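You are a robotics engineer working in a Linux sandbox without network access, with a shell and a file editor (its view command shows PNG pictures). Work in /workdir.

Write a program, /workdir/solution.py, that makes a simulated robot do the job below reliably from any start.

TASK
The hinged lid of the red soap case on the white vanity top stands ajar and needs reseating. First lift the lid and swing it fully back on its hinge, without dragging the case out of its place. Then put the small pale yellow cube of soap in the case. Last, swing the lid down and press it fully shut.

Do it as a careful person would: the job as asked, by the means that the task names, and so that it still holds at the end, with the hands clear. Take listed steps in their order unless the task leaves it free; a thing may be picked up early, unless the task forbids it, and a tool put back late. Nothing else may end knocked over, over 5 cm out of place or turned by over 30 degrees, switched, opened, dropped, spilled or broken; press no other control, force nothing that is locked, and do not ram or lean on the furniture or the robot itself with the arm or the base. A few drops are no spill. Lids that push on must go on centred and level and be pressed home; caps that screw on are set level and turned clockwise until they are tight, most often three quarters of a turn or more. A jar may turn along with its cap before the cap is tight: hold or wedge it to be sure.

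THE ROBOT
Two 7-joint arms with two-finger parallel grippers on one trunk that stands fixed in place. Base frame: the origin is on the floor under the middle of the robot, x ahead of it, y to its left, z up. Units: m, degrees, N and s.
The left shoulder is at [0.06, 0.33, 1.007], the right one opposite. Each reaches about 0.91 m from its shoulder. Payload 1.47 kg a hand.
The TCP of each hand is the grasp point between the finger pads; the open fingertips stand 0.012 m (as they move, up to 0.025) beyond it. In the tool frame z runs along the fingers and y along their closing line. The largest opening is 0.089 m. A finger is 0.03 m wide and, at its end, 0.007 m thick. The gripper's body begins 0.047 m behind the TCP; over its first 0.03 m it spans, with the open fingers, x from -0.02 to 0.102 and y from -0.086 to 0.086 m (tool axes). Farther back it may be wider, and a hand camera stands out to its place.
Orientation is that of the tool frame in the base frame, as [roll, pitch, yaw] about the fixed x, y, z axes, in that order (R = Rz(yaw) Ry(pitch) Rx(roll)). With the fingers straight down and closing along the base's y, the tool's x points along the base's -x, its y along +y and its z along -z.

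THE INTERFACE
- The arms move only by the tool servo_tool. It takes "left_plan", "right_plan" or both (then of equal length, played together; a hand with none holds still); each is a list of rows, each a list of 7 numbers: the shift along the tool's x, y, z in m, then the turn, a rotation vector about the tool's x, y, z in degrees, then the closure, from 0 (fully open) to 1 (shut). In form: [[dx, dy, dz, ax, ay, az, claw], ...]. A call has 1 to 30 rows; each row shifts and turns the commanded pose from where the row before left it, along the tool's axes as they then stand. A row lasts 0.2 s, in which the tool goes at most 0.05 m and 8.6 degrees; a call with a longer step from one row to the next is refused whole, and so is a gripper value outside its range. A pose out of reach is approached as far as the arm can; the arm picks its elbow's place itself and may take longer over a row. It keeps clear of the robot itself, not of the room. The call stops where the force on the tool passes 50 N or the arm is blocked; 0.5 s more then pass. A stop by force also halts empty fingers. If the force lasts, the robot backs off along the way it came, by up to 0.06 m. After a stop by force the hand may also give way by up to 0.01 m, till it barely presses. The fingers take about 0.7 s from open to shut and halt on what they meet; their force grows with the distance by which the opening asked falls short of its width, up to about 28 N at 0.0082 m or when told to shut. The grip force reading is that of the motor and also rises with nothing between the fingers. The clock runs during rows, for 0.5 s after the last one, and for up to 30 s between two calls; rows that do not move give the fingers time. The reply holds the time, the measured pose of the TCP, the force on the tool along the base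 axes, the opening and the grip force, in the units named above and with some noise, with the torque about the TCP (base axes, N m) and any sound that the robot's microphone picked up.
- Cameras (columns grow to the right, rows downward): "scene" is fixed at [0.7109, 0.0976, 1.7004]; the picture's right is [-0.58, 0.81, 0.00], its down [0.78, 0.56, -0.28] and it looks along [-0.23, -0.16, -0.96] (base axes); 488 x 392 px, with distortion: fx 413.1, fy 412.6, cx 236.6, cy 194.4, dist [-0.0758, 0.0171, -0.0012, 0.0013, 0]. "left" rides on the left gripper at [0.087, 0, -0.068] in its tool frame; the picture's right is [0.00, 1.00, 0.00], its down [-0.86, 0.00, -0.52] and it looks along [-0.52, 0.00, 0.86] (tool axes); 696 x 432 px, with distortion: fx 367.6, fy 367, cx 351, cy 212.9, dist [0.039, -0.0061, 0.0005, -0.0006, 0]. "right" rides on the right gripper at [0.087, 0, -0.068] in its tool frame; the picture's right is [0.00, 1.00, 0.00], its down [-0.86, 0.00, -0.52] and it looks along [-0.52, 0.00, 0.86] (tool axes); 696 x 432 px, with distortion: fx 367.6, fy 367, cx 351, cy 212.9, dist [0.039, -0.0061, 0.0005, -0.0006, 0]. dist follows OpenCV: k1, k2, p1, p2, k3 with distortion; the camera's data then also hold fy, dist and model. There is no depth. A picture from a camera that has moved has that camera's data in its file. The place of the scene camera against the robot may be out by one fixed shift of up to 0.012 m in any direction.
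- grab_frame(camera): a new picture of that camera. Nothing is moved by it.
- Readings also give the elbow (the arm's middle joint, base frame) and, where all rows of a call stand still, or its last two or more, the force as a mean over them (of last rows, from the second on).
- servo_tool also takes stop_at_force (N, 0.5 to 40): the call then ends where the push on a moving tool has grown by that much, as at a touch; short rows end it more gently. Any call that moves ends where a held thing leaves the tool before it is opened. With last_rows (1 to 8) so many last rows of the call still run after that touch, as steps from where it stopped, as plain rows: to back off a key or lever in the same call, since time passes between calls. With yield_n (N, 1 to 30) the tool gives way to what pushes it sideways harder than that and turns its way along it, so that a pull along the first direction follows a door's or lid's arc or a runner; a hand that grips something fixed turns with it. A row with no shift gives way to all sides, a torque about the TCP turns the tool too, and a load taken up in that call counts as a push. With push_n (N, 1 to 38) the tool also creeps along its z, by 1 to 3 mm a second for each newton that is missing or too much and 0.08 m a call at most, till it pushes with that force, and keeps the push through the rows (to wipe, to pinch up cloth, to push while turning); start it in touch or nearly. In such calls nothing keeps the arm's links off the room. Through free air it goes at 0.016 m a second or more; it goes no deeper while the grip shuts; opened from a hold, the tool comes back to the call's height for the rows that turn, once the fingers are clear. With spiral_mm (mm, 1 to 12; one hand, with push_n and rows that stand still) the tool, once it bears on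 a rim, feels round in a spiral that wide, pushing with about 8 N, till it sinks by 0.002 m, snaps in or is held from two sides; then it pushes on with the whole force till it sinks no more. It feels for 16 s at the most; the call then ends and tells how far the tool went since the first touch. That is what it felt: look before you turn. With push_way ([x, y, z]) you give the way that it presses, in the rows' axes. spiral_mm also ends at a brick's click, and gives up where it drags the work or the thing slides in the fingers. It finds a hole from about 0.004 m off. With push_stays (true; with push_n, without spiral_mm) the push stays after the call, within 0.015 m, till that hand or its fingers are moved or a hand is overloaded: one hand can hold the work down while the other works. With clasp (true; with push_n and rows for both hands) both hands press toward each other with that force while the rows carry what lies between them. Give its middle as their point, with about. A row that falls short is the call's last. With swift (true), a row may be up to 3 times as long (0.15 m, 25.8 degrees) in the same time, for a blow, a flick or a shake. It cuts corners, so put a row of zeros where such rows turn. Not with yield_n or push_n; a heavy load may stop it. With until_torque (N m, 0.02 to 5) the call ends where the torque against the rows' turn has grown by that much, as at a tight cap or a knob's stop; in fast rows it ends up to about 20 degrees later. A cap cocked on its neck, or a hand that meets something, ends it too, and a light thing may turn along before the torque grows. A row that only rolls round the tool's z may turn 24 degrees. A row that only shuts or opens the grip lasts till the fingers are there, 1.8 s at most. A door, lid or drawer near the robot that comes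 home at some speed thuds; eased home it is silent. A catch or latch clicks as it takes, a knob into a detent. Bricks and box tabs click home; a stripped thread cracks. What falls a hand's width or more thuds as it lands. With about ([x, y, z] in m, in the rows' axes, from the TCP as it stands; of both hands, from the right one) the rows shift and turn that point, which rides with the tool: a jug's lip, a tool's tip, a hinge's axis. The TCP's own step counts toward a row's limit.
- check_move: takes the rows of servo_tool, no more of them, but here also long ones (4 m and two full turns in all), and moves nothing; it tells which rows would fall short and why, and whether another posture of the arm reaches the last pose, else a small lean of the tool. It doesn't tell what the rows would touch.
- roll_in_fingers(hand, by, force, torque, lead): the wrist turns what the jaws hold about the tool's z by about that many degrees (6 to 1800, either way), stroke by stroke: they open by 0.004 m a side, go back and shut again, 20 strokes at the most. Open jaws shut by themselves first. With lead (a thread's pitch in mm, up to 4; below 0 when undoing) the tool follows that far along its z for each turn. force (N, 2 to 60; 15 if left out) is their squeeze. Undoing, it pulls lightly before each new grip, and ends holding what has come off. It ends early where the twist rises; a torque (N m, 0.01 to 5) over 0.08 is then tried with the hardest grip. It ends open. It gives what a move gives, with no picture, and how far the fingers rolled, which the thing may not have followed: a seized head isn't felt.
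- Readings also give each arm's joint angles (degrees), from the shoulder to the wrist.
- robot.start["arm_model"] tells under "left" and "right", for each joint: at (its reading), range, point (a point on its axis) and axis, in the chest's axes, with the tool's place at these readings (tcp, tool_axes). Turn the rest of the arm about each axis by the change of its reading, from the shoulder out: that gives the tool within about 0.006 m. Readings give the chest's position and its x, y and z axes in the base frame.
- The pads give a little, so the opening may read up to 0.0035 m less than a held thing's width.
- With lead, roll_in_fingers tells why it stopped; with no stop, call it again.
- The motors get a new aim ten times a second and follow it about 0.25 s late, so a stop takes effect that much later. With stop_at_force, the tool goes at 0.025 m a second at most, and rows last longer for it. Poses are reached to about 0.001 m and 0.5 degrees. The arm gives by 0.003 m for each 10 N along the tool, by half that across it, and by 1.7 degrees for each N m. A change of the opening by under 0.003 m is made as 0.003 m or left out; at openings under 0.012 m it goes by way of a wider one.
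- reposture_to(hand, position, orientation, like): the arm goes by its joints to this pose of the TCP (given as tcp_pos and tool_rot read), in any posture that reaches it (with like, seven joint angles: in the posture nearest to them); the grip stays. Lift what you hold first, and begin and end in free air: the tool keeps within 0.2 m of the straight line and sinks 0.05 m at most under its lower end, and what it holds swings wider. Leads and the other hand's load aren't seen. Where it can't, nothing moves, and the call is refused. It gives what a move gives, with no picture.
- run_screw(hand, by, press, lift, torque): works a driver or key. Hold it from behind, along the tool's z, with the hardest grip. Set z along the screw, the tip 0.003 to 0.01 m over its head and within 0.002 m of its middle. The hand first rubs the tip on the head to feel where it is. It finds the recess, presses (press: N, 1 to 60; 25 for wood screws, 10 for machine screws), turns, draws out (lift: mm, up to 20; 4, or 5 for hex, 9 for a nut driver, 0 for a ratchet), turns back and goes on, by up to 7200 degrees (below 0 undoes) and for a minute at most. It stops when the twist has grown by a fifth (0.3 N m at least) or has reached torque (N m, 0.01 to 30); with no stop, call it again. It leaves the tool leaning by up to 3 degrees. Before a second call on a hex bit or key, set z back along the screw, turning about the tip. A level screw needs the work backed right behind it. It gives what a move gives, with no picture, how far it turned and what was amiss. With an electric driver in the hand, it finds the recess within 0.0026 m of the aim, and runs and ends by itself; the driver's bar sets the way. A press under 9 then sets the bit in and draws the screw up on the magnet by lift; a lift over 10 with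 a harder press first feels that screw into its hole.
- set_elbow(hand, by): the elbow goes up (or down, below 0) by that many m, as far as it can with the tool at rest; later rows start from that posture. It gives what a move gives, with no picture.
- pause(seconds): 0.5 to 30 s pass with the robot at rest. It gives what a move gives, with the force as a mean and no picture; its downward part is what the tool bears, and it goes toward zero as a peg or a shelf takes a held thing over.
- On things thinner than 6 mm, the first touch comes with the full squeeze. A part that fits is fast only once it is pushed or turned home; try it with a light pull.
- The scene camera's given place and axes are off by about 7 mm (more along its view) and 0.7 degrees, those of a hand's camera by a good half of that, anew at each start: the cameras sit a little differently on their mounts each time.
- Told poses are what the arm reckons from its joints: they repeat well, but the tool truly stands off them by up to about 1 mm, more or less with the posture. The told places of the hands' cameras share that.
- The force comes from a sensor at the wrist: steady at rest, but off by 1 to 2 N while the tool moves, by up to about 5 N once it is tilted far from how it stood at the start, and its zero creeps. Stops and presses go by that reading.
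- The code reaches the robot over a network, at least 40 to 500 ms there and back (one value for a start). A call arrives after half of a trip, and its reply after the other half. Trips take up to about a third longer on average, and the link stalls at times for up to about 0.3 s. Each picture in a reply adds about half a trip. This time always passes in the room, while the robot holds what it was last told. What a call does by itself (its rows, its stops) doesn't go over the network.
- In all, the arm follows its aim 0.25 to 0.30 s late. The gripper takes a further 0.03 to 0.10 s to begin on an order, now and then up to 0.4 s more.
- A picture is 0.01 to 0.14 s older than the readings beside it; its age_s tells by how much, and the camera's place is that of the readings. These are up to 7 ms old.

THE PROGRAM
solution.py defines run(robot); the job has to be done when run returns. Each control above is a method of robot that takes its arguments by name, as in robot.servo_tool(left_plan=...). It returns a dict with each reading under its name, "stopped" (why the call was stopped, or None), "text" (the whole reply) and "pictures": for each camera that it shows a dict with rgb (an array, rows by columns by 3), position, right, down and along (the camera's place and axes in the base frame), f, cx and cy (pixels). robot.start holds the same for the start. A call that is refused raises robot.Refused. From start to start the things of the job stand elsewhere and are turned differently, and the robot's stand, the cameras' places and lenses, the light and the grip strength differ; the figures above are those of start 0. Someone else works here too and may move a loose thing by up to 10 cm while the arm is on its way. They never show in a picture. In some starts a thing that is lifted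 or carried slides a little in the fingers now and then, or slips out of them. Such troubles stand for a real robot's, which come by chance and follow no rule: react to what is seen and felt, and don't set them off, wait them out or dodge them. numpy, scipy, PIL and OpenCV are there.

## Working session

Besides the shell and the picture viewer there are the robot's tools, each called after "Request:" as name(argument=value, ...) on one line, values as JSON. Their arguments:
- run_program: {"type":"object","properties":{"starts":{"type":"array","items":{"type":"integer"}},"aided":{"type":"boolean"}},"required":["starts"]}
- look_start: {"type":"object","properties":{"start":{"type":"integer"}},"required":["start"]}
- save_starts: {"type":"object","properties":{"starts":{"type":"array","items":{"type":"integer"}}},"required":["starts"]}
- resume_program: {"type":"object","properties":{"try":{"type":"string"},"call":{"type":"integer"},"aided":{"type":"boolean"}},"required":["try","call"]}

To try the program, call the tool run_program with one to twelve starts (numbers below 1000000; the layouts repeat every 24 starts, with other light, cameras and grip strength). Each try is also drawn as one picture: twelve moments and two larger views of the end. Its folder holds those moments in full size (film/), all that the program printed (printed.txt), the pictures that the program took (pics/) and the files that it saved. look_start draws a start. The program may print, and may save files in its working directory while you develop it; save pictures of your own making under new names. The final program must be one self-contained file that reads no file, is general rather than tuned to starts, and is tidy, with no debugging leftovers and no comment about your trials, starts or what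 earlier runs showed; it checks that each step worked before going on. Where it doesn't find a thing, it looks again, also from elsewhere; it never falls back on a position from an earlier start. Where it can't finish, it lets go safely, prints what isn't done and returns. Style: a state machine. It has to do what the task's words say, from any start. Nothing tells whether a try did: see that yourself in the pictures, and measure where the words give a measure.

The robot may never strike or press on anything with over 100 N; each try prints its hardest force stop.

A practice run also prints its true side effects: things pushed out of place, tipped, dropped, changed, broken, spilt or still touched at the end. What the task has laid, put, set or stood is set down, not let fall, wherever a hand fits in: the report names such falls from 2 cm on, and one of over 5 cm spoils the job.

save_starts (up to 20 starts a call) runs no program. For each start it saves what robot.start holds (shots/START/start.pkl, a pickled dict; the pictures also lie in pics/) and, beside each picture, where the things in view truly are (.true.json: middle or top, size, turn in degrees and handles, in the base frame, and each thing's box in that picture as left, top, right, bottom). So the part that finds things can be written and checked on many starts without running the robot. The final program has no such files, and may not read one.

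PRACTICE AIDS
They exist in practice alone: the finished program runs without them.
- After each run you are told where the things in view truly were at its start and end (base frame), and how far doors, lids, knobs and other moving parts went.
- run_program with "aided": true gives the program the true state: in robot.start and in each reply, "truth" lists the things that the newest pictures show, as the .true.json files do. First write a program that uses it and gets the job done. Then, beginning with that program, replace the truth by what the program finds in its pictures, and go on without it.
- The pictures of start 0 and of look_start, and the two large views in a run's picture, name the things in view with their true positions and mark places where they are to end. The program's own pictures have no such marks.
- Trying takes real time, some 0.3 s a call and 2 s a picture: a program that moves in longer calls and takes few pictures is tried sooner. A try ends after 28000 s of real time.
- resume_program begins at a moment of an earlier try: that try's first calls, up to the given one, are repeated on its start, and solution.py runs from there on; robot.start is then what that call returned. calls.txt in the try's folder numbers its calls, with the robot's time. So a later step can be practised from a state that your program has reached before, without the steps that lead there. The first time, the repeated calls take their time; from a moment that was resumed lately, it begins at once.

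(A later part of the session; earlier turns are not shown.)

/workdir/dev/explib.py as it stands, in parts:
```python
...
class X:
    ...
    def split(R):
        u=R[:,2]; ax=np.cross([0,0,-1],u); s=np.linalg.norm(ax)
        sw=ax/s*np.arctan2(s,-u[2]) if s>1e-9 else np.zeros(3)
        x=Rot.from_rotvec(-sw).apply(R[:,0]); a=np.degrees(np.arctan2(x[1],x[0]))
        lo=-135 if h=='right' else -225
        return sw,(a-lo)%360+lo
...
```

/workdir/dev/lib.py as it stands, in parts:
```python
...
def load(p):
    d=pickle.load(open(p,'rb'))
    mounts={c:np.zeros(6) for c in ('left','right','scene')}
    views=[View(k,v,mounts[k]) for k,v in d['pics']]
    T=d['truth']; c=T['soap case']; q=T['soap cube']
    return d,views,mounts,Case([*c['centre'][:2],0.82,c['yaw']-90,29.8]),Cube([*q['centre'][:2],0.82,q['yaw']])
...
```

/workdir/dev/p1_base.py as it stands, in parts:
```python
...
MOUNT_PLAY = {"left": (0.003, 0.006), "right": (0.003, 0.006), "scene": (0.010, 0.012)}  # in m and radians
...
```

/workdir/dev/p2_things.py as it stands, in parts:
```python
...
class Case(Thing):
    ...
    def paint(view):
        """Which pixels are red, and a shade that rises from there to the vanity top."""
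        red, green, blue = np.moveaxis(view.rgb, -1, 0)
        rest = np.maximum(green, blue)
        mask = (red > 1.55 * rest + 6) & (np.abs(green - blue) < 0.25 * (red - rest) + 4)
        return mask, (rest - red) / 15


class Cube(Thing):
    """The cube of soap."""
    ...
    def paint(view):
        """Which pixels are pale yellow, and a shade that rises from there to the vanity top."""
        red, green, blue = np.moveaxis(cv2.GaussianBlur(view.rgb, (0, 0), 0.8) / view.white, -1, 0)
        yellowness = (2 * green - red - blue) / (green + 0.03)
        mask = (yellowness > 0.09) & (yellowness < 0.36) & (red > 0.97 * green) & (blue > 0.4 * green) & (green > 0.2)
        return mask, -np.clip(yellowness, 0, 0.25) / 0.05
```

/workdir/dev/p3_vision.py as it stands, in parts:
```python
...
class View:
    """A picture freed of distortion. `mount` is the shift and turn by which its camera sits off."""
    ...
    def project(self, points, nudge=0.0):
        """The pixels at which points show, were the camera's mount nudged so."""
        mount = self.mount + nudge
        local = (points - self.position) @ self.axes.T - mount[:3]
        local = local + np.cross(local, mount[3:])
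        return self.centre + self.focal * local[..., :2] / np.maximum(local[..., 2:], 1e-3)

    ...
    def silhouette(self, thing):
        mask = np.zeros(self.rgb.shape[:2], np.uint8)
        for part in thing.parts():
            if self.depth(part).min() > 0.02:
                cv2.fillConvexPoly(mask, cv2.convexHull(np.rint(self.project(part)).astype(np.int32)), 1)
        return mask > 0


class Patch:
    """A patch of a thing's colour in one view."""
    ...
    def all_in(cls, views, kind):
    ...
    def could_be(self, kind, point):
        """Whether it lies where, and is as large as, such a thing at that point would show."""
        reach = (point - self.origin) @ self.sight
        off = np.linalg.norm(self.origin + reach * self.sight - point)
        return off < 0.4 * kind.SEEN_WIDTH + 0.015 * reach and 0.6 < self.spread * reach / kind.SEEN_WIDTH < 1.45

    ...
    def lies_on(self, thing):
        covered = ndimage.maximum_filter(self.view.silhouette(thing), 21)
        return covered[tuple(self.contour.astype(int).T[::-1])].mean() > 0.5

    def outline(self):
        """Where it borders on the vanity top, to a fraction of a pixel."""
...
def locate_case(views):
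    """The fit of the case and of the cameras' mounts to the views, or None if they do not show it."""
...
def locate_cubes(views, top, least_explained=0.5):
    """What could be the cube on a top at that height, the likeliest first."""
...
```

Request:
run_program(starts=[96,97,98,99,100,101,102,103,104,105,106,107])

```text
start 96: the program ran to its end; ended at 422 s after 213 calls; force stops 0; side effects: none; picture: runs/035_start96/film.png
truly, at the start (base frame, m): soap case lid middle [0.725, 0.07, 0.875], turned to 29.8 degrees (shut 0.0, open 130.0); soap cube middle [0.619, -0.097, 0.832], turned 85.0 degrees; soap case middle [0.721, 0.064, 0.836], turned -32.0 degrees; drinking glass middle [0.569, 0.39, 0.868], turned -90.0 degrees; hair dryer middle [0.749, -0.171, 0.852], turned -90.0 degrees
truly, at the end (base frame, m): soap case lid middle [0.726, 0.067, 0.858], turned to -0.0 degrees (shut 0.0, open 130.0); soap case middle [0.727, 0.067, 0.836], turned -32.0 degrees; brush head middle [0.678, 0.57, 1.032], turned to -0.0 degrees (shut 0.0, open 360.0); drinking glass middle [0.569, 0.39, 0.868], turned -90.0 degrees
truly, parts that move: soap case lid turns from 0 (shut) to 130 (open) degrees: 29.8 at the start, -0 to 130 on the way, -0 at the end; brush head turns from 0 (shut) to 360 (open) degrees: -0 at the start, -0 to -0 on the way, -0 at the end; vaporiser switch turns from -9 (shut) to 9 (open) degrees: -9 at the start, -9 to -9 on the way, -9 at the end; charger contact lid turns from 0 (shut) to 100 (open) degrees: 100 at the start, 100 to 100 on the way, 100 at the end; roller heater switch turns from -9 (shut) to 9 (open) degrees: -9 at the start, -9 to -9 on the way, -9 at the end; hair dryer switch turns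 from -9 (shut) to 9 (open) degrees: -9 at the start, -9 to -9 on the way, -9 at the end; vanity top right drawer slides from 0 (shut) to 362 (open) mm: 0 at the start, 0 to 0 on the way, 0 at the end; vanity second right drawer slides from 0 (shut) to 362 (open) mm: 0 at the start, 0 to 0 on the way, 0 at the end
Done: the lid was swung back, the soap is in the case and the lid is shut.

start 97: the program ran to its end; ended at 456 s after 212 calls; force stops 0; side effects: none; picture: runs/035_start97/film.png
truly, at the start (base frame, m): soap case lid middle [0.562, 0.035, 0.875], turned to 29.8 degrees (shut 0.0, open 130.0); soap cube middle [0.615, 0.15, 0.832], turned 30.0 degrees; soap case middle [0.561, 0.028, 0.836], turned -11.0 degrees; drinking glass middle [0.569, 0.29, 0.868], turned -90.0 degrees
truly, at the end (base frame, m): soap case lid middle [0.565, 0.03, 0.858], turned to -0.0 degrees (shut 0.0, open 130.0); soap case middle [0.565, 0.03, 0.836], turned -11.0 degrees; brush head middle [0.678, 0.47, 1.032], turned to -0.0 degrees (shut 0.0, open 360.0); drinking glass middle [0.569, 0.29, 0.868], turned -90.0 degrees; toothbrush button middle [0.674, 0.47, 0.91], slid to -0.0 (shut 0.0, open 0.003)
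truly, parts that move: soap case lid turns from 0 (shut) to 130 (open) degrees: 29.8 at the start, -0 to 130 on the way, -0 at the end; brush head turns from 0 (shut) to 360 (open) degrees: -0 at the start, -0 to -0 on the way, -0 at the end; toothbrush button slides from 0 (shut) to 3 (open) mm: -0 at the start, -0 to -0 on the way, -0 at the end; roller heater switch turns from -9 (shut) to 9 (open) degrees: -9 at the start, -9 to -9 on the way, -9 at the end; vaporiser switch turns from -9 (shut) to 9 (open) degrees: -9 at the start, -9 to -9 on the way, -9 at the end; charger contact lid turns from 0 (shut) to 100 (open) degrees: 100 at the start, 100 to 100 on the way, 100 at the end; hair dryer switch turns from -9 (shut) to 9 (open) degrees: -9 at the start, -9 to -9 on the way, -9 at the end; vanity top right drawer slides from 0 (shut) to 362 (open) mm: 0 at the start, 0 to 0 on the way, 0 at the end
Done: the lid was swung back, the soap is in the case and the lid is shut.

start 98: the program ran to its end; ended at 394 s after 210 calls; force stops 0; side effects: none; picture: runs/035_start98/film.png
truly, at the start (base frame, m): soap case lid middle [0.635, 0.157, 0.875], turned to 29.8 degrees (shut 0.0, open 130.0); soap cube middle [0.74, -0.029, 0.832], turned -49.0 degrees; soap case middle [0.633, 0.164, 0.836], turned -163.0 degrees; drinking glass middle [0.569, 0.39, 0.868], turned -90.0 degrees
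truly, at the end (base frame, m): soap case lid middle [0.639, 0.161, 0.858], turned to 0.0 degrees (shut 0.0, open 130.0); soap case middle [0.639, 0.161, 0.836], turned -161.0 degrees; brush head middle [0.678, 0.57, 1.032], turned to -0.0 degrees (shut 0.0, open 360.0); drinking glass middle [0.569, 0.39, 0.868], turned -90.0 degrees
truly, parts that move: soap case lid turns from 0 (shut) to 130 (open) degrees: 29.8 at the start, 0 to 130 on the way, 0 at the end; brush head turns from 0 (shut) to 360 (open) degrees: -0 at the start, -0 to -0 on the way, -0 at the end; roller heater switch turns from -9 (shut) to 9 (open) degrees: -9 at the start, -9 to -9 on the way, -9 at the end; vaporiser switch turns from -9 (shut) to 9 (open) degrees: -9 at the start, -9 to -9 on the way, -9 at the end; charger contact lid turns from 0 (shut) to 100 (open) degrees: 100 at the start, 100 to 100 on the way, 100 at the end; toothbrush button slides from 0 (shut) to 3 (open) mm: -0 at the start, -0 to -0 on the way, -0 at the end; hair dryer switch turns from -9 (shut) to 9 (open) degrees: -9 at the start, -9 to -9 on the way, -9 at the end; vanity top right drawer slides from 0 (shut) to 362 (open) mm: 0 at the start, 0 to 0 on the way, 0 at the end
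Done: the lid was swung back, the soap is in the case and the lid is shut.

start 99: the program ran to its end; ended at 588 s after 323 calls; force stops 0; side effects: none; picture: runs/035_start99/film.png
truly, at the start (base frame, m): soap case lid middle [0.602, 0.064, 0.875], turned to 29.8 degrees (shut 0.0, open 130.0); soap cube middle [0.604, -0.025, 0.832], turned -100.0 degrees; soap case middle [0.609, 0.063, 0.836], turned 85.0 degrees; drinking glass middle [0.569, 0.29, 0.868], turned -90.0 degrees; hair roller middle [0.689, 0.25, 0.851], turned -90.0 degrees; hair roller middle [0.689, 0.31, 0.851], turned -90.0 degrees
truly, at the end (base frame, m): soap case lid middle [0.606, 0.062, 0.858], turned to -0.0 degrees (shut 0.0, open 130.0); soap case middle [0.606, 0.062, 0.836], turned 85.0 degrees; brush head middle [0.678, 0.47, 1.032], turned to -0.0 degrees (shut 0.0, open 360.0); drinking glass middle [0.569, 0.29, 0.868], turned -90.0 degrees; toothbrush button middle [0.674, 0.47, 0.91], slid to -0.0 (shut 0.0, open 0.003)
truly, parts that move: soap case lid turns from 0 (shut) to 130 (open) degrees: 29.8 at the start, -0 to 130 on the way, -0 at the end; brush head turns from 0 (shut) to 360 (open) degrees: -0 at the start, -0 to -0 on the way, -0 at the end; toothbrush button slides from 0 (shut) to 3 (open) mm: -0 at the start, -0 to -0 on the way, -0 at the end; roller heater switch turns from -9 (shut) to 9 (open) degrees: -9 at the start, -9 to -9 on the way, -9 at the end; vaporiser switch turns from -9 (shut) to 9 (open) degrees: -9 at the start, -9 to -9 on the way, -9 at the end; charger contact lid turns from 0 (shut) to 100 (open) degrees: 100 at the start, 100 to 100 on the way, 100 at the end; hair dryer switch turns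 from -9 (shut) to 9 (open) degrees: -9 at the start, -9 to -9 on the way, -9 at the end; vanity top right drawer slides from 0 (shut) to 362 (open) mm: 0 at the start, 0 to 0 on the way, 0 at the end
Setback in taking the soap: the cube is no longer where it was
Setback in taking the soap: the cube is no longer where it was
Done: the lid was swung back, the soap is in the case and the lid is shut.

start 100: the program ran to its end; ended at 410 s after 212 calls; force stops 0; side effects: none; picture: runs/035_start100/film.png
truly, at the start (base frame, m): soap case lid middle [0.649, -0.082, 0.875], turned to 29.8 degrees (shut 0.0, open 130.0); soap cube middle [0.57, -0.208, 0.832], turned -86.0 degrees; soap case middle [0.65, -0.075, 0.836], turned 168.0 degrees; drinking glass middle [0.569, 0.34, 0.868], turned -90.0 degrees; hair roller middle [0.689, 0.3, 0.851], turned -90.0 degrees
truly, at the end (base frame, m): soap case lid middle [0.65, -0.078, 0.858], turned to -0.0 degrees (shut 0.0, open 130.0); soap case middle [0.65, -0.079, 0.836], turned 169.0 degrees; brush head middle [0.678, 0.52, 1.032], turned to -0.0 degrees (shut 0.0, open 360.0); drinking glass middle [0.569, 0.34, 0.868], turned -90.0 degrees; toothbrush button middle [0.674, 0.52, 0.91], slid to -0.0 (shut 0.0, open 0.003)
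truly, parts that move: soap case lid turns from 0 (shut) to 130 (open) degrees: 29.8 at the start, -0 to 130 on the way, -0 at the end; brush head turns from 0 (shut) to 360 (open) degrees: -0 at the start, -0 to -0 on the way, -0 at the end; toothbrush button slides from 0 (shut) to 3 (open) mm: -0 at the start, -0 to -0 on the way, -0 at the end; charger contact lid turns from 0 (shut) to 100 (open) degrees: 100 at the start, 100 to 100 on the way, 100 at the end; vaporiser switch turns from -9 (shut) to 9 (open) degrees: -9 at the start, -9 to -9 on the way, -9 at the end; roller heater switch turns from -9 (shut) to 9 (open) degrees: -9 at the start, -9 to -9 on the way, -9 at the end; hair dryer switch turns from -9 (shut) to 9 (open) degrees: -9 at the start, -9 to -9 on the way, -9 at the end; vanity top right drawer slides from 0 (shut) to 362 (open) mm: 0 at the start, 0 to 0 on the way, 0 at the end
Done: the lid was swung back, the soap is in the case and the lid is shut.

start 101: the program ran to its end; ended at 397 s after 211 calls; force stops 0; side effects: none; picture: runs/035_start101/film.png
truly, at the start (base frame, m): soap case lid middle [0.728, 0.247, 0.875], turned to 29.8 degrees (shut 0.0, open 130.0); soap cube middle [0.572, -0.044, 0.832], turned -25.0 degrees; soap case middle [0.726, 0.254, 0.836], turned -163.0 degrees; drinking glass middle [0.619, 0.39, 0.868], turned -90.0 degrees; tissue wad middle [0.608, 0.623, 0.834], turned -89.0 degrees; toothbrush button middle [0.724, 0.57, 0.91], slid to -0.0 (shut 0.0, open 0.003); hair roller middle [0.739, 0.41, 0.851], turned -90.0 degrees; hair roller middle [0.739, 0.35, 0.851], turned -90.0 degrees; electric toothbrush middle [0.739, 0.57, 0.93], turned -90.0 degrees
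truly, at the end (base frame, m): soap case lid middle [0.733, 0.253, 0.858], turned to -0.0 degrees (shut 0.0, open 130.0); soap case middle [0.733, 0.253, 0.836], turned -163.0 degrees; drinking glass middle [0.619, 0.39, 0.868], turned -90.0 degrees; brush head middle [0.728, 0.57, 1.032], turned to -0.0 degrees (shut 0.0, open 360.0)
truly, parts that move: soap case lid turns from 0 (shut) to 130 (open) degrees: 29.8 at the start, -0 to 130 on the way, -0 at the end; toothbrush button slides from 0 (shut) to 3 (open) mm: -0 at the start, -0 to -0 on the way, -0 at the end; brush head turns from 0 (shut) to 360 (open) degrees: -0 at the start, -0 to -0 on the way, -0 at the end; roller heater switch turns from -9 (shut) to 9 (open) degrees: -9 at the start, -9 to -9 on the way, -9 at the end; vaporiser switch turns from -9 (shut) to 9 (open) degrees: -9 at the start, -9 to -9 on the way, -9 at the end; charger contact lid turns from 0 (shut) to 100 (open) degrees: 100 at the start, 100 to 100 on the way, 100 at the end; hair dryer switch turns from -9 (shut) to 9 (open) degrees: -9 at the start, -9 to -9 on the way, -9 at the end; vanity top middle drawer slides from 0 (shut) to 362 (open) mm: 0 at the start, 0 to 0 on the way, 0 at the end
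Done: the lid was swung back, the soap is in the case and the lid is shut.

start 102: the program ran to its end; ended at 423 s after 214 calls; force stops 0; side effects: none; picture: runs/035_start102/film.png
truly, at the start (base frame, m): soap case lid middle [0.561, 0.227, 0.875], turned to 29.8 degrees (shut 0.0, open 130.0); soap cube middle [0.541, -0.235, 0.832], turned -112.0 degrees; soap case middle [0.558, 0.233, 0.836], turned -153.0 degrees; drinking glass middle [0.569, 0.34, 0.868], turned -90.0 degrees; hair dryer middle [0.749, -0.221, 0.852], turned -90.0 degrees; mosquito mat middle [0.749, 0.12, 0.822], turned -75.0 degrees; hair dryer switch middle [0.744, -0.262, 0.872], turned to -9.0 degrees (shut -9.0, open 9.0); mosquito mat middle [0.749, 0.17, 0.822], turned -90.0 degrees
truly, at the end (base frame, m): soap case lid middle [0.561, 0.231, 0.858], turned to -0.0 degrees (shut 0.0, open 130.0); soap case middle [0.561, 0.231, 0.836], turned -153.0 degrees; brush head middle [0.678, 0.52, 1.032], turned to -0.0 degrees (shut 0.0, open 360.0); drinking glass middle [0.569, 0.34, 0.868], turned -90.0 degrees; toothbrush button middle [0.674, 0.52, 0.91], slid to -0.0 (shut 0.0, open 0.003)
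truly, parts that move: soap case lid turns from 0 (shut) to 130 (open) degrees: 29.8 at the start, -0 to 130 on the way, -0 at the end; hair dryer switch turns from -9 (shut) to 9 (open) degrees: -9 at the start, -9 to -9 on the way, -9 at the end; brush head turns from 0 (shut) to 360 (open) degrees: -0 at the start, -0 to -0 on the way, -0 at the end; toothbrush button slides from 0 (shut) to 3 (open) mm: -0 at the start, -0 to -0 on the way, -0 at the end; roller heater switch turns from -9 (shut) to 9 (open) degrees: -9 at the start, -9 to -9 on the way, -9 at the end; vaporiser switch turns from -9 (shut) to 9 (open) degrees: -9 at the start, -9 to -9 on the way, -9 at the end; charger contact lid turns from 0 (shut) to 100 (open) degrees: 100 at the start, 100 to 100 on the way, 100 at the end; vanity top middle drawer slides from 0 (shut) to 362 (open) mm: 0 at the start, 0 to 0 on the way, 0 at the end
Done: the lid was swung back, the soap is in the case and the lid is shut.

start 103: the program ran to its end; ended at 728 s after 414 calls; force stops 0; side effects: none; picture: runs/035_start103/film.png
truly, at the start (base frame, m): soap case lid middle [0.543, 0.103, 0.875], turned to 29.8 degrees (shut 0.0, open 130.0); soap cube middle [0.588, 0.195, 0.832], turned -158.0 degrees; soap case middle [0.543, 0.096, 0.836], turned 0.0 degrees; drinking glass middle [0.569, 0.39, 0.868], turned -90.0 degrees
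truly, at the end (base frame, m): soap case lid middle [0.542, 0.158, 0.876], turned to 130.0 degrees (shut 0.0, open 130.0); soap cube middle [0.588, 0.195, 0.832], turned -158.0 degrees; soap case middle [0.543, 0.098, 0.836], turned 0.0 degrees; drinking glass middle [0.569, 0.39, 0.868], turned -90.0 degrees
truly, parts that move: soap case lid turns from 0 (shut) to 130 (open) degrees: 29.8 at the start, 29.7 to 130 on the way, 130 at the end; brush head turns from 0 (shut) to 360 (open) degrees: -0 at the start, -0 to -0 on the way, -0 at the end; roller heater switch turns from -9 (shut) to 9 (open) degrees: -9 at the start, -9 to -9 on the way, -9 at the end; vaporiser switch turns from -9 (shut) to 9 (open) degrees: -9 at the start, -9 to -9 on the way, -9 at the end; charger contact lid turns from 0 (shut) to 100 (open) degrees: 100 at the start, 100 to 100 on the way, 100 at the end; hair dryer switch turns from -9 (shut) to 9 (open) degrees: -9 at the start, -9 to -9 on the way, -9 at the end; vanity top right drawer slides from 0 (shut) to 362 (open) mm: 0 at the start, 0 to 0 on the way, 0 at the end; toothbrush button slides from 0 (shut) to 3 (open) mm: -0 at the start, -0 to -0 on the way, -0 at the end
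Setback in finding the soap: nothing pale yellow has the shape of the cube
Setback in finding the soap: nothing pale yellow has the shape of the cube
Setback in finding the soap: nothing pale yellow has the shape of the cube
Setback in finding the soap: nothing pale yellow has the shape of the cube
Setback in finding the soap: nothing pale yellow has the shape of the cube
Not done: putting the soap in the case, pressing the lid shut.

start 104: the program ran to its end; ended at 403 s after 212 calls; force stops 0; side effects: none; picture: runs/035_start104/film.png
truly, at the start (base frame, m): soap case lid middle [0.631, 0.158, 0.875], turned to 29.8 degrees (shut 0.0, open 130.0); soap cube middle [0.629, -0.011, 0.832], turned 172.0 degrees; soap case middle [0.624, 0.161, 0.836], turned -110.0 degrees; drinking glass middle [0.619, 0.29, 0.868], turned -90.0 degrees; tissue wad middle [0.608, 0.523, 0.834], turned -89.0 degrees
truly, at the end (base frame, m): soap case lid middle [0.63, 0.159, 0.858], turned to -0.0 degrees (shut 0.0, open 130.0); soap case middle [0.631, 0.159, 0.836], turned -110.0 degrees; brush head middle [0.728, 0.47, 1.032], turned to -0.0 degrees (shut 0.0, open 360.0); drinking glass middle [0.619, 0.29, 0.868], turned -90.0 degrees
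truly, parts that move: soap case lid turns from 0 (shut) to 130 (open) degrees: 29.8 at the start, -0 to 130 on the way, -0 at the end; brush head turns from 0 (shut) to 360 (open) degrees: -0 at the start, -0 to -0 on the way, -0 at the end; toothbrush button slides from 0 (shut) to 3 (open) mm: -0 at the start, -0 to -0 on the way, -0 at the end; roller heater switch turns from -9 (shut) to 9 (open) degrees: -9 at the start, -9 to -9 on the way, -9 at the end; vaporiser switch turns from -9 (shut) to 9 (open) degrees: -9 at the start, -9 to -9 on the way, -9 at the end; charger contact lid turns from 0 (shut) to 100 (open) degrees: 100 at the start, 100 to 100 on the way, 100 at the end; bottle pump slides from 0 (shut) to 12 (open) mm: -0 at the start, -0 to -0 on the way, -0 at the end; vanity top middle drawer slides from 0 (shut) to 362 (open) mm: 0 at the start, 0 to 0 on the way, 0 at the end
Done: the lid was swung back, the soap is in the case and the lid is shut.

start 105: the program ran to its end; ended at 602 s after 326 calls; force stops 0; side effects: none; picture: runs/035_start105/film.png
truly, at the start (base frame, m): soap case lid middle [0.739, 0.026, 0.875], turned to 29.8 degrees (shut 0.0, open 130.0); soap cube middle [0.564, -0.214, 0.832], turned 140.0 degrees; soap case middle [0.734, 0.031, 0.836], turned -136.0 degrees; drinking glass middle [0.569, 0.34, 0.868], turned -90.0 degrees; hair roller middle [0.689, 0.3, 0.851], turned -90.0 degrees
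truly, at the end (base frame, m): soap case lid middle [0.74, 0.027, 0.858], turned to -0.0 degrees (shut 0.0, open 130.0); soap case middle [0.74, 0.027, 0.836], turned -136.0 degrees; brush head middle [0.678, 0.52, 1.032], turned to -0.0 degrees (shut 0.0, open 360.0); drinking glass middle [0.569, 0.34, 0.868], turned -90.0 degrees; toothbrush button middle [0.674, 0.52, 0.91], slid to -0.0 (shut 0.0, open 0.003)
truly, parts that move: soap case lid turns from 0 (shut) to 130 (open) degrees: 29.8 at the start, -0 to 130 on the way, -0 at the end; toothbrush button slides from 0 (shut) to 3 (open) mm: -0 at the start, -0 to -0 on the way, -0 at the end; brush head turns from 0 (shut) to 360 (open) degrees: -0 at the start, -0 to -0 on the way, -0 at the end; vaporiser switch turns from -9 (shut) to 9 (open) degrees: -9 at the start, -9 to -9 on the way, -9 at the end; roller heater switch turns from -9 (shut) to 9 (open) degrees: -9 at the start, -9 to -9 on the way, -9 at the end; charger contact lid turns from 0 (shut) to 100 (open) degrees: 100 at the start, 100 to 100 on the way, 100 at the end; hair dryer switch turns from -9 (shut) to 9 (open) degrees: -9 at the start, -9 to -9 on the way, -9 at the end; vanity top right drawer slides from 0 (shut) to 362 (open) mm: 0 at the start, 0 to 0 on the way, 0 at the end
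Setback in taking the soap: the cube is no longer where it was
Setback in putting the soap in the case: the left hand did not get through: stopped in row 10 (left hand): the held thing left the tool; the commanded pose is now the measured one
Done: the lid was swung back, the soap is in the case and the lid is shut.

start 106: the program ran to its end; ended at 407 s after 210 calls; force stops 0; side effects: none; picture: runs/035_start106/film.png
truly, at the start (base frame, m): soap case lid middle [0.644, 0.131, 0.875], turned to 29.8 degrees (shut 0.0, open 130.0); soap cube middle [0.567, -0.236, 0.832], turned -81.0 degrees; soap case middle [0.65, 0.128, 0.836], turned 61.0 degrees; drinking glass middle [0.569, 0.34, 0.868], turned -90.0 degrees
truly, at the end (base frame, m): soap case lid middle [0.647, 0.128, 0.858], turned to -0.0 degrees (shut 0.0, open 130.0); soap case middle [0.647, 0.128, 0.836], turned 61.0 degrees; brush head middle [0.678, 0.52, 1.032], turned to -0.0 degrees (shut 0.0, open 360.0); drinking glass middle [0.569, 0.34, 0.868], turned -90.0 degrees; toothbrush button middle [0.674, 0.52, 0.91], slid to -0.0 (shut 0.0, open 0.003)
truly, parts that move: soap case lid turns from 0 (shut) to 130 (open) degrees: 29.8 at the start, -0 to 130 on the way, -0 at the end; brush head turns from 0 (shut) to 360 (open) degrees: -0 at the start, -0 to -0 on the way, -0 at the end; toothbrush button slides from 0 (shut) to 3 (open) mm: -0 at the start, -0 to -0 on the way, -0 at the end; roller heater switch turns from -9 (shut) to 9 (open) degrees: -9 at the start, -9 to -9 on the way, -9 at the end; vaporiser switch turns from -9 (shut) to 9 (open) degrees: -9 at the start, -9 to -9 on the way, -9 at the end; charger contact lid turns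 from 0 (shut) to 100 (open) degrees: 100 at the start, 100 to 100 on the way, 100 at the end; hair dryer switch turns from -9 (shut) to 9 (open) degrees: -9 at the start, -9 to -9 on the way, -9 at the end; vanity top right drawer slides from 0 (shut) to 362 (open) mm: 0 at the start, 0 to 0 on the way, 0 at the end
Done: the lid was swung back, the soap is in the case and the lid is shut.

start 107: the program ran to its end; ended at 437 s after 213 calls; force stops 0; side effects: none; picture: runs/035_start107/film.png
truly, at the start (base frame, m): soap case lid middle [0.643, 0.156, 0.875], turned to 29.8 degrees (shut 0.0, open 130.0); soap cube middle [0.67, 0.068, 0.832], turned 81.0 degrees; soap case middle [0.642, 0.163, 0.836], turned -176.0 degrees; drinking glass middle [0.619, 0.39, 0.868], turned -90.0 degrees; hair roller middle [0.739, 0.35, 0.851], turned -90.0 degrees; hair roller middle [0.739, 0.41, 0.851], turned -90.0 degrees; tissue wad middle [0.608, 0.623, 0.834], turned -89.0 degrees
truly, at the end (base frame, m): soap case lid middle [0.646, 0.159, 0.858], turned to -0.0 degrees (shut 0.0, open 130.0); soap case middle [0.646, 0.159, 0.836], turned -176.0 degrees; drinking glass middle [0.619, 0.39, 0.868], turned -90.0 degrees; brush head middle [0.728, 0.57, 1.032], turned to -0.0 degrees (shut 0.0, open 360.0)
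truly, parts that move: soap case lid turns from 0 (shut) to 130 (open) degrees: 29.8 at the start, -0 to 130 on the way, -0 at the end; brush head turns from 0 (shut) to 360 (open) degrees: -0 at the start, -0 to -0 on the way, -0 at the end; roller heater switch turns from -9 (shut) to 9 (open) degrees: -9 at the start, -9 to -9 on the way, -9 at the end; vaporiser switch turns from -9 (shut) to 9 (open) degrees: -9 at the start, -9 to -9 on the way, -9 at the end; toothbrush button slides from 0 (shut) to 3 (open) mm: -0 at the start, -0 to -0 on the way, -0 at the end; charger contact lid turns from 0 (shut) to 100 (open) degrees: 100 at the start, 100 to 100 on the way, 100 at the end; hair dryer switch turns from -9 (shut) to 9 (open) degrees: -9 at the start, -9 to -9 on the way, -9 at the end; vanity top right drawer slides from 0 (shut) to 362 (open) mm: 0 at the start, 0 to 0 on the way, 0 at the end
Done: the lid was swung back, the soap is in the case and the lid is shut.
```

```bash
cd /workdir && ls runs/035_start103/pics | head -8; ls runs/035_start103/pics | wc -l; cat runs/035_start103/pics/$(ls runs/035_start103/pics | grep json | head -1) | tr -d '\n ' | cut -c1-500; echo; cat >> dev/lib.py <<'EOF'
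def pics(run):
    import json
    out=[]
    for f in sorted(glob.glob('/workdir/runs/%s/pics/*.png'%run)):
        j=json.load(open(f[:-4]+'.json')); j['rgb']=cv2.imread(f)[...,::-1].copy()
        out.append((os.path.basename(f)[:-4].split('_')[-1],j,os.path.basename(f)[:-4]))
    return out
def sheet(ims,names,cols=3,size=(520,324)):
    ims=[cv2.putText(cv2.resize(np.ascontiguousarray(np.asarray(im)[...,::-1]).astype(np.uint8),size),str(n),(5,20),0,0.6,(0,255,0),2) for im,n in zip(ims,names)]
    while len(ims)%cols: ims.append(ims[0]*0)
    cv2.imwrite('/workdir/view/sheet.png',np.vstack([np.hstack(ims[k:k+cols]) for k in range(0,len(ims),cols)]))
EOF
ls runs/035_start103/pics | grep png | tr '\n' ' ' | sed 's/.png//g; s/_left/l/g; s/_right/r/g; s/_scene/s/g' | cut -c1-400
```

```text
000_left.json
000_left.png
000_right.json
000_right.png
000_scene.json
000_scene.png
011_left.json
011_left.png
212
{"position":[0.256,0.1891,1.2104],"right":[-0.0011,1.0,-0.0021],"down":[0.8562,0.0021,0.5167],"along":[0.5167,-0.0012,-0.8562],"f":367.6,"cx":351.0,"cy":212.9,"fy":367.0,"dist":[0.039,-0.0061,0.0005,-0.0006,0],"model":"radial","age_s":0.045}

000l 000r 000s 011l 012r 013s 017l 020l 024l 032r 035r 039r 051l 052r 053s 062l 063r 064s 087l 094r 098l 099r 100s 103l 107l 111s 118l 119r 120s 123l 127l 130l 137r 141r 144r 151l 155l 161l 165l 172r 175r 182r 185r 192l 195l 199s 206l 207r 208s 211l 214l 217l 224r 227r 230r 237l 240l 247l 250l 257r 260r 266r 270r 276l 279l 284s 291l 292r 293s 296l 299l 302l 309r 312r 315r 322l 325l 331l 334l 341r 
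```

```bash
cd /workdir/dev && python - <<'EOF'
from lib import *
P=pics('035_start103'); names=[n for _,_,n in P]
mounts={k:np.zeros(6) for k in MOUNT_PLAY}
V={n[:3]:View(c,p,mounts[c]) for c,p,n in P[3:26]}
S=[V[k] for k in list(V)[:9]]
f=locate_case(S)
for k,ch in f.mount_changes.items(): mounts[k]+=ch
top=f.thing.foot[2]; print(f.thing.pose)
print('survey cubes',[q.pose for q in locate_cubes(S,top)])
true=Cube([0.588,0.195,top,-158]); ims=[];nm=[]
for k,v in V.items():
    ps=[p for p in Patch.all_in([v],Cube) if p.lies_on(true)]
    print(k,v.camera,[(round(p.spread*np.linalg.norm(true.middle-p.origin)/Cube.SEEN_WIDTH,2),bool(p.could_be(Cube,true.middle)),len(p.outline())) for p in ps],'cover %.2f'%Cube.paint(v)[0][v.silhouette(true)].mean() if v.silhouette(true).any() else '')
    if k in ('017','020','024','035','013','087','094','103','107','111'):
        c=v.project(true.middle).astype(int); im=cv2.copyMakeBorder(v.rgb,200,200,200,200,cv2.BORDER_CONSTANT)
        ims.append(np.clip(im[c[1]+100:c[1]+300,c[0]+100:c[0]+300],0,255)); nm.append(k+v.camera)
sheet(ims,nm,5,(300,300))
EOF
```

```text
[5.42778370e-01 9.62791332e-02 8.21675414e-01 2.70212256e+02
 3.04060171e+01]
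survey cubes [array([ 0.58832295,  0.195307  ,  0.82155888, 21.90140018])]
011 left [(np.float64(0.88), True, 57)] cover 0.81
012 right [(np.float64(0.88), True, 49)] cover 0.72
013 scene [(np.float64(0.8), True, 53)] cover 0.77
017 left [(np.float64(0.85), True, 112)] cover 0.93
020 left [(np.float64(0.87), True, 92)] cover 0.86
024 left [(np.float64(0.91), True, 83)] cover 0.81
032 right [(np.float64(0.91), True, 88)] cover 0.87
035 right [(np.float64(0.88), True, 109)] cover 0.89
039 right [(np.float64(0.9), True, 115)] cover 0.86
051 left [(np.float64(0.87), True, 57)] cover 0.80
052 right [] cover 0.00
053 scene [(np.float64(0.8), True, 53)] cover 0.79
062 left [(np.float64(0.9), True, 80)] cover 0.86
063 right [(np.float64(0.3), False, 72)] cover 0.55
064 scene [(np.float64(0.67), True, 34)] cover 0.56
087 left [] cover 0.00
094 right [(np.float64(0.89), True, 146)] cover 0.84
098 left [(np.float64(0.89), True, 57)] cover 0.81
099 right [] cover 0.00
100 scene [(np.float64(0.5), False, 28)] cover 0.36
103 left [] cover 0.01
107 left [(np.float64(0.93), True, 84)] cover 0.92
111 scene [(np.float64(0.51), False, 28)] cover 0.36
```

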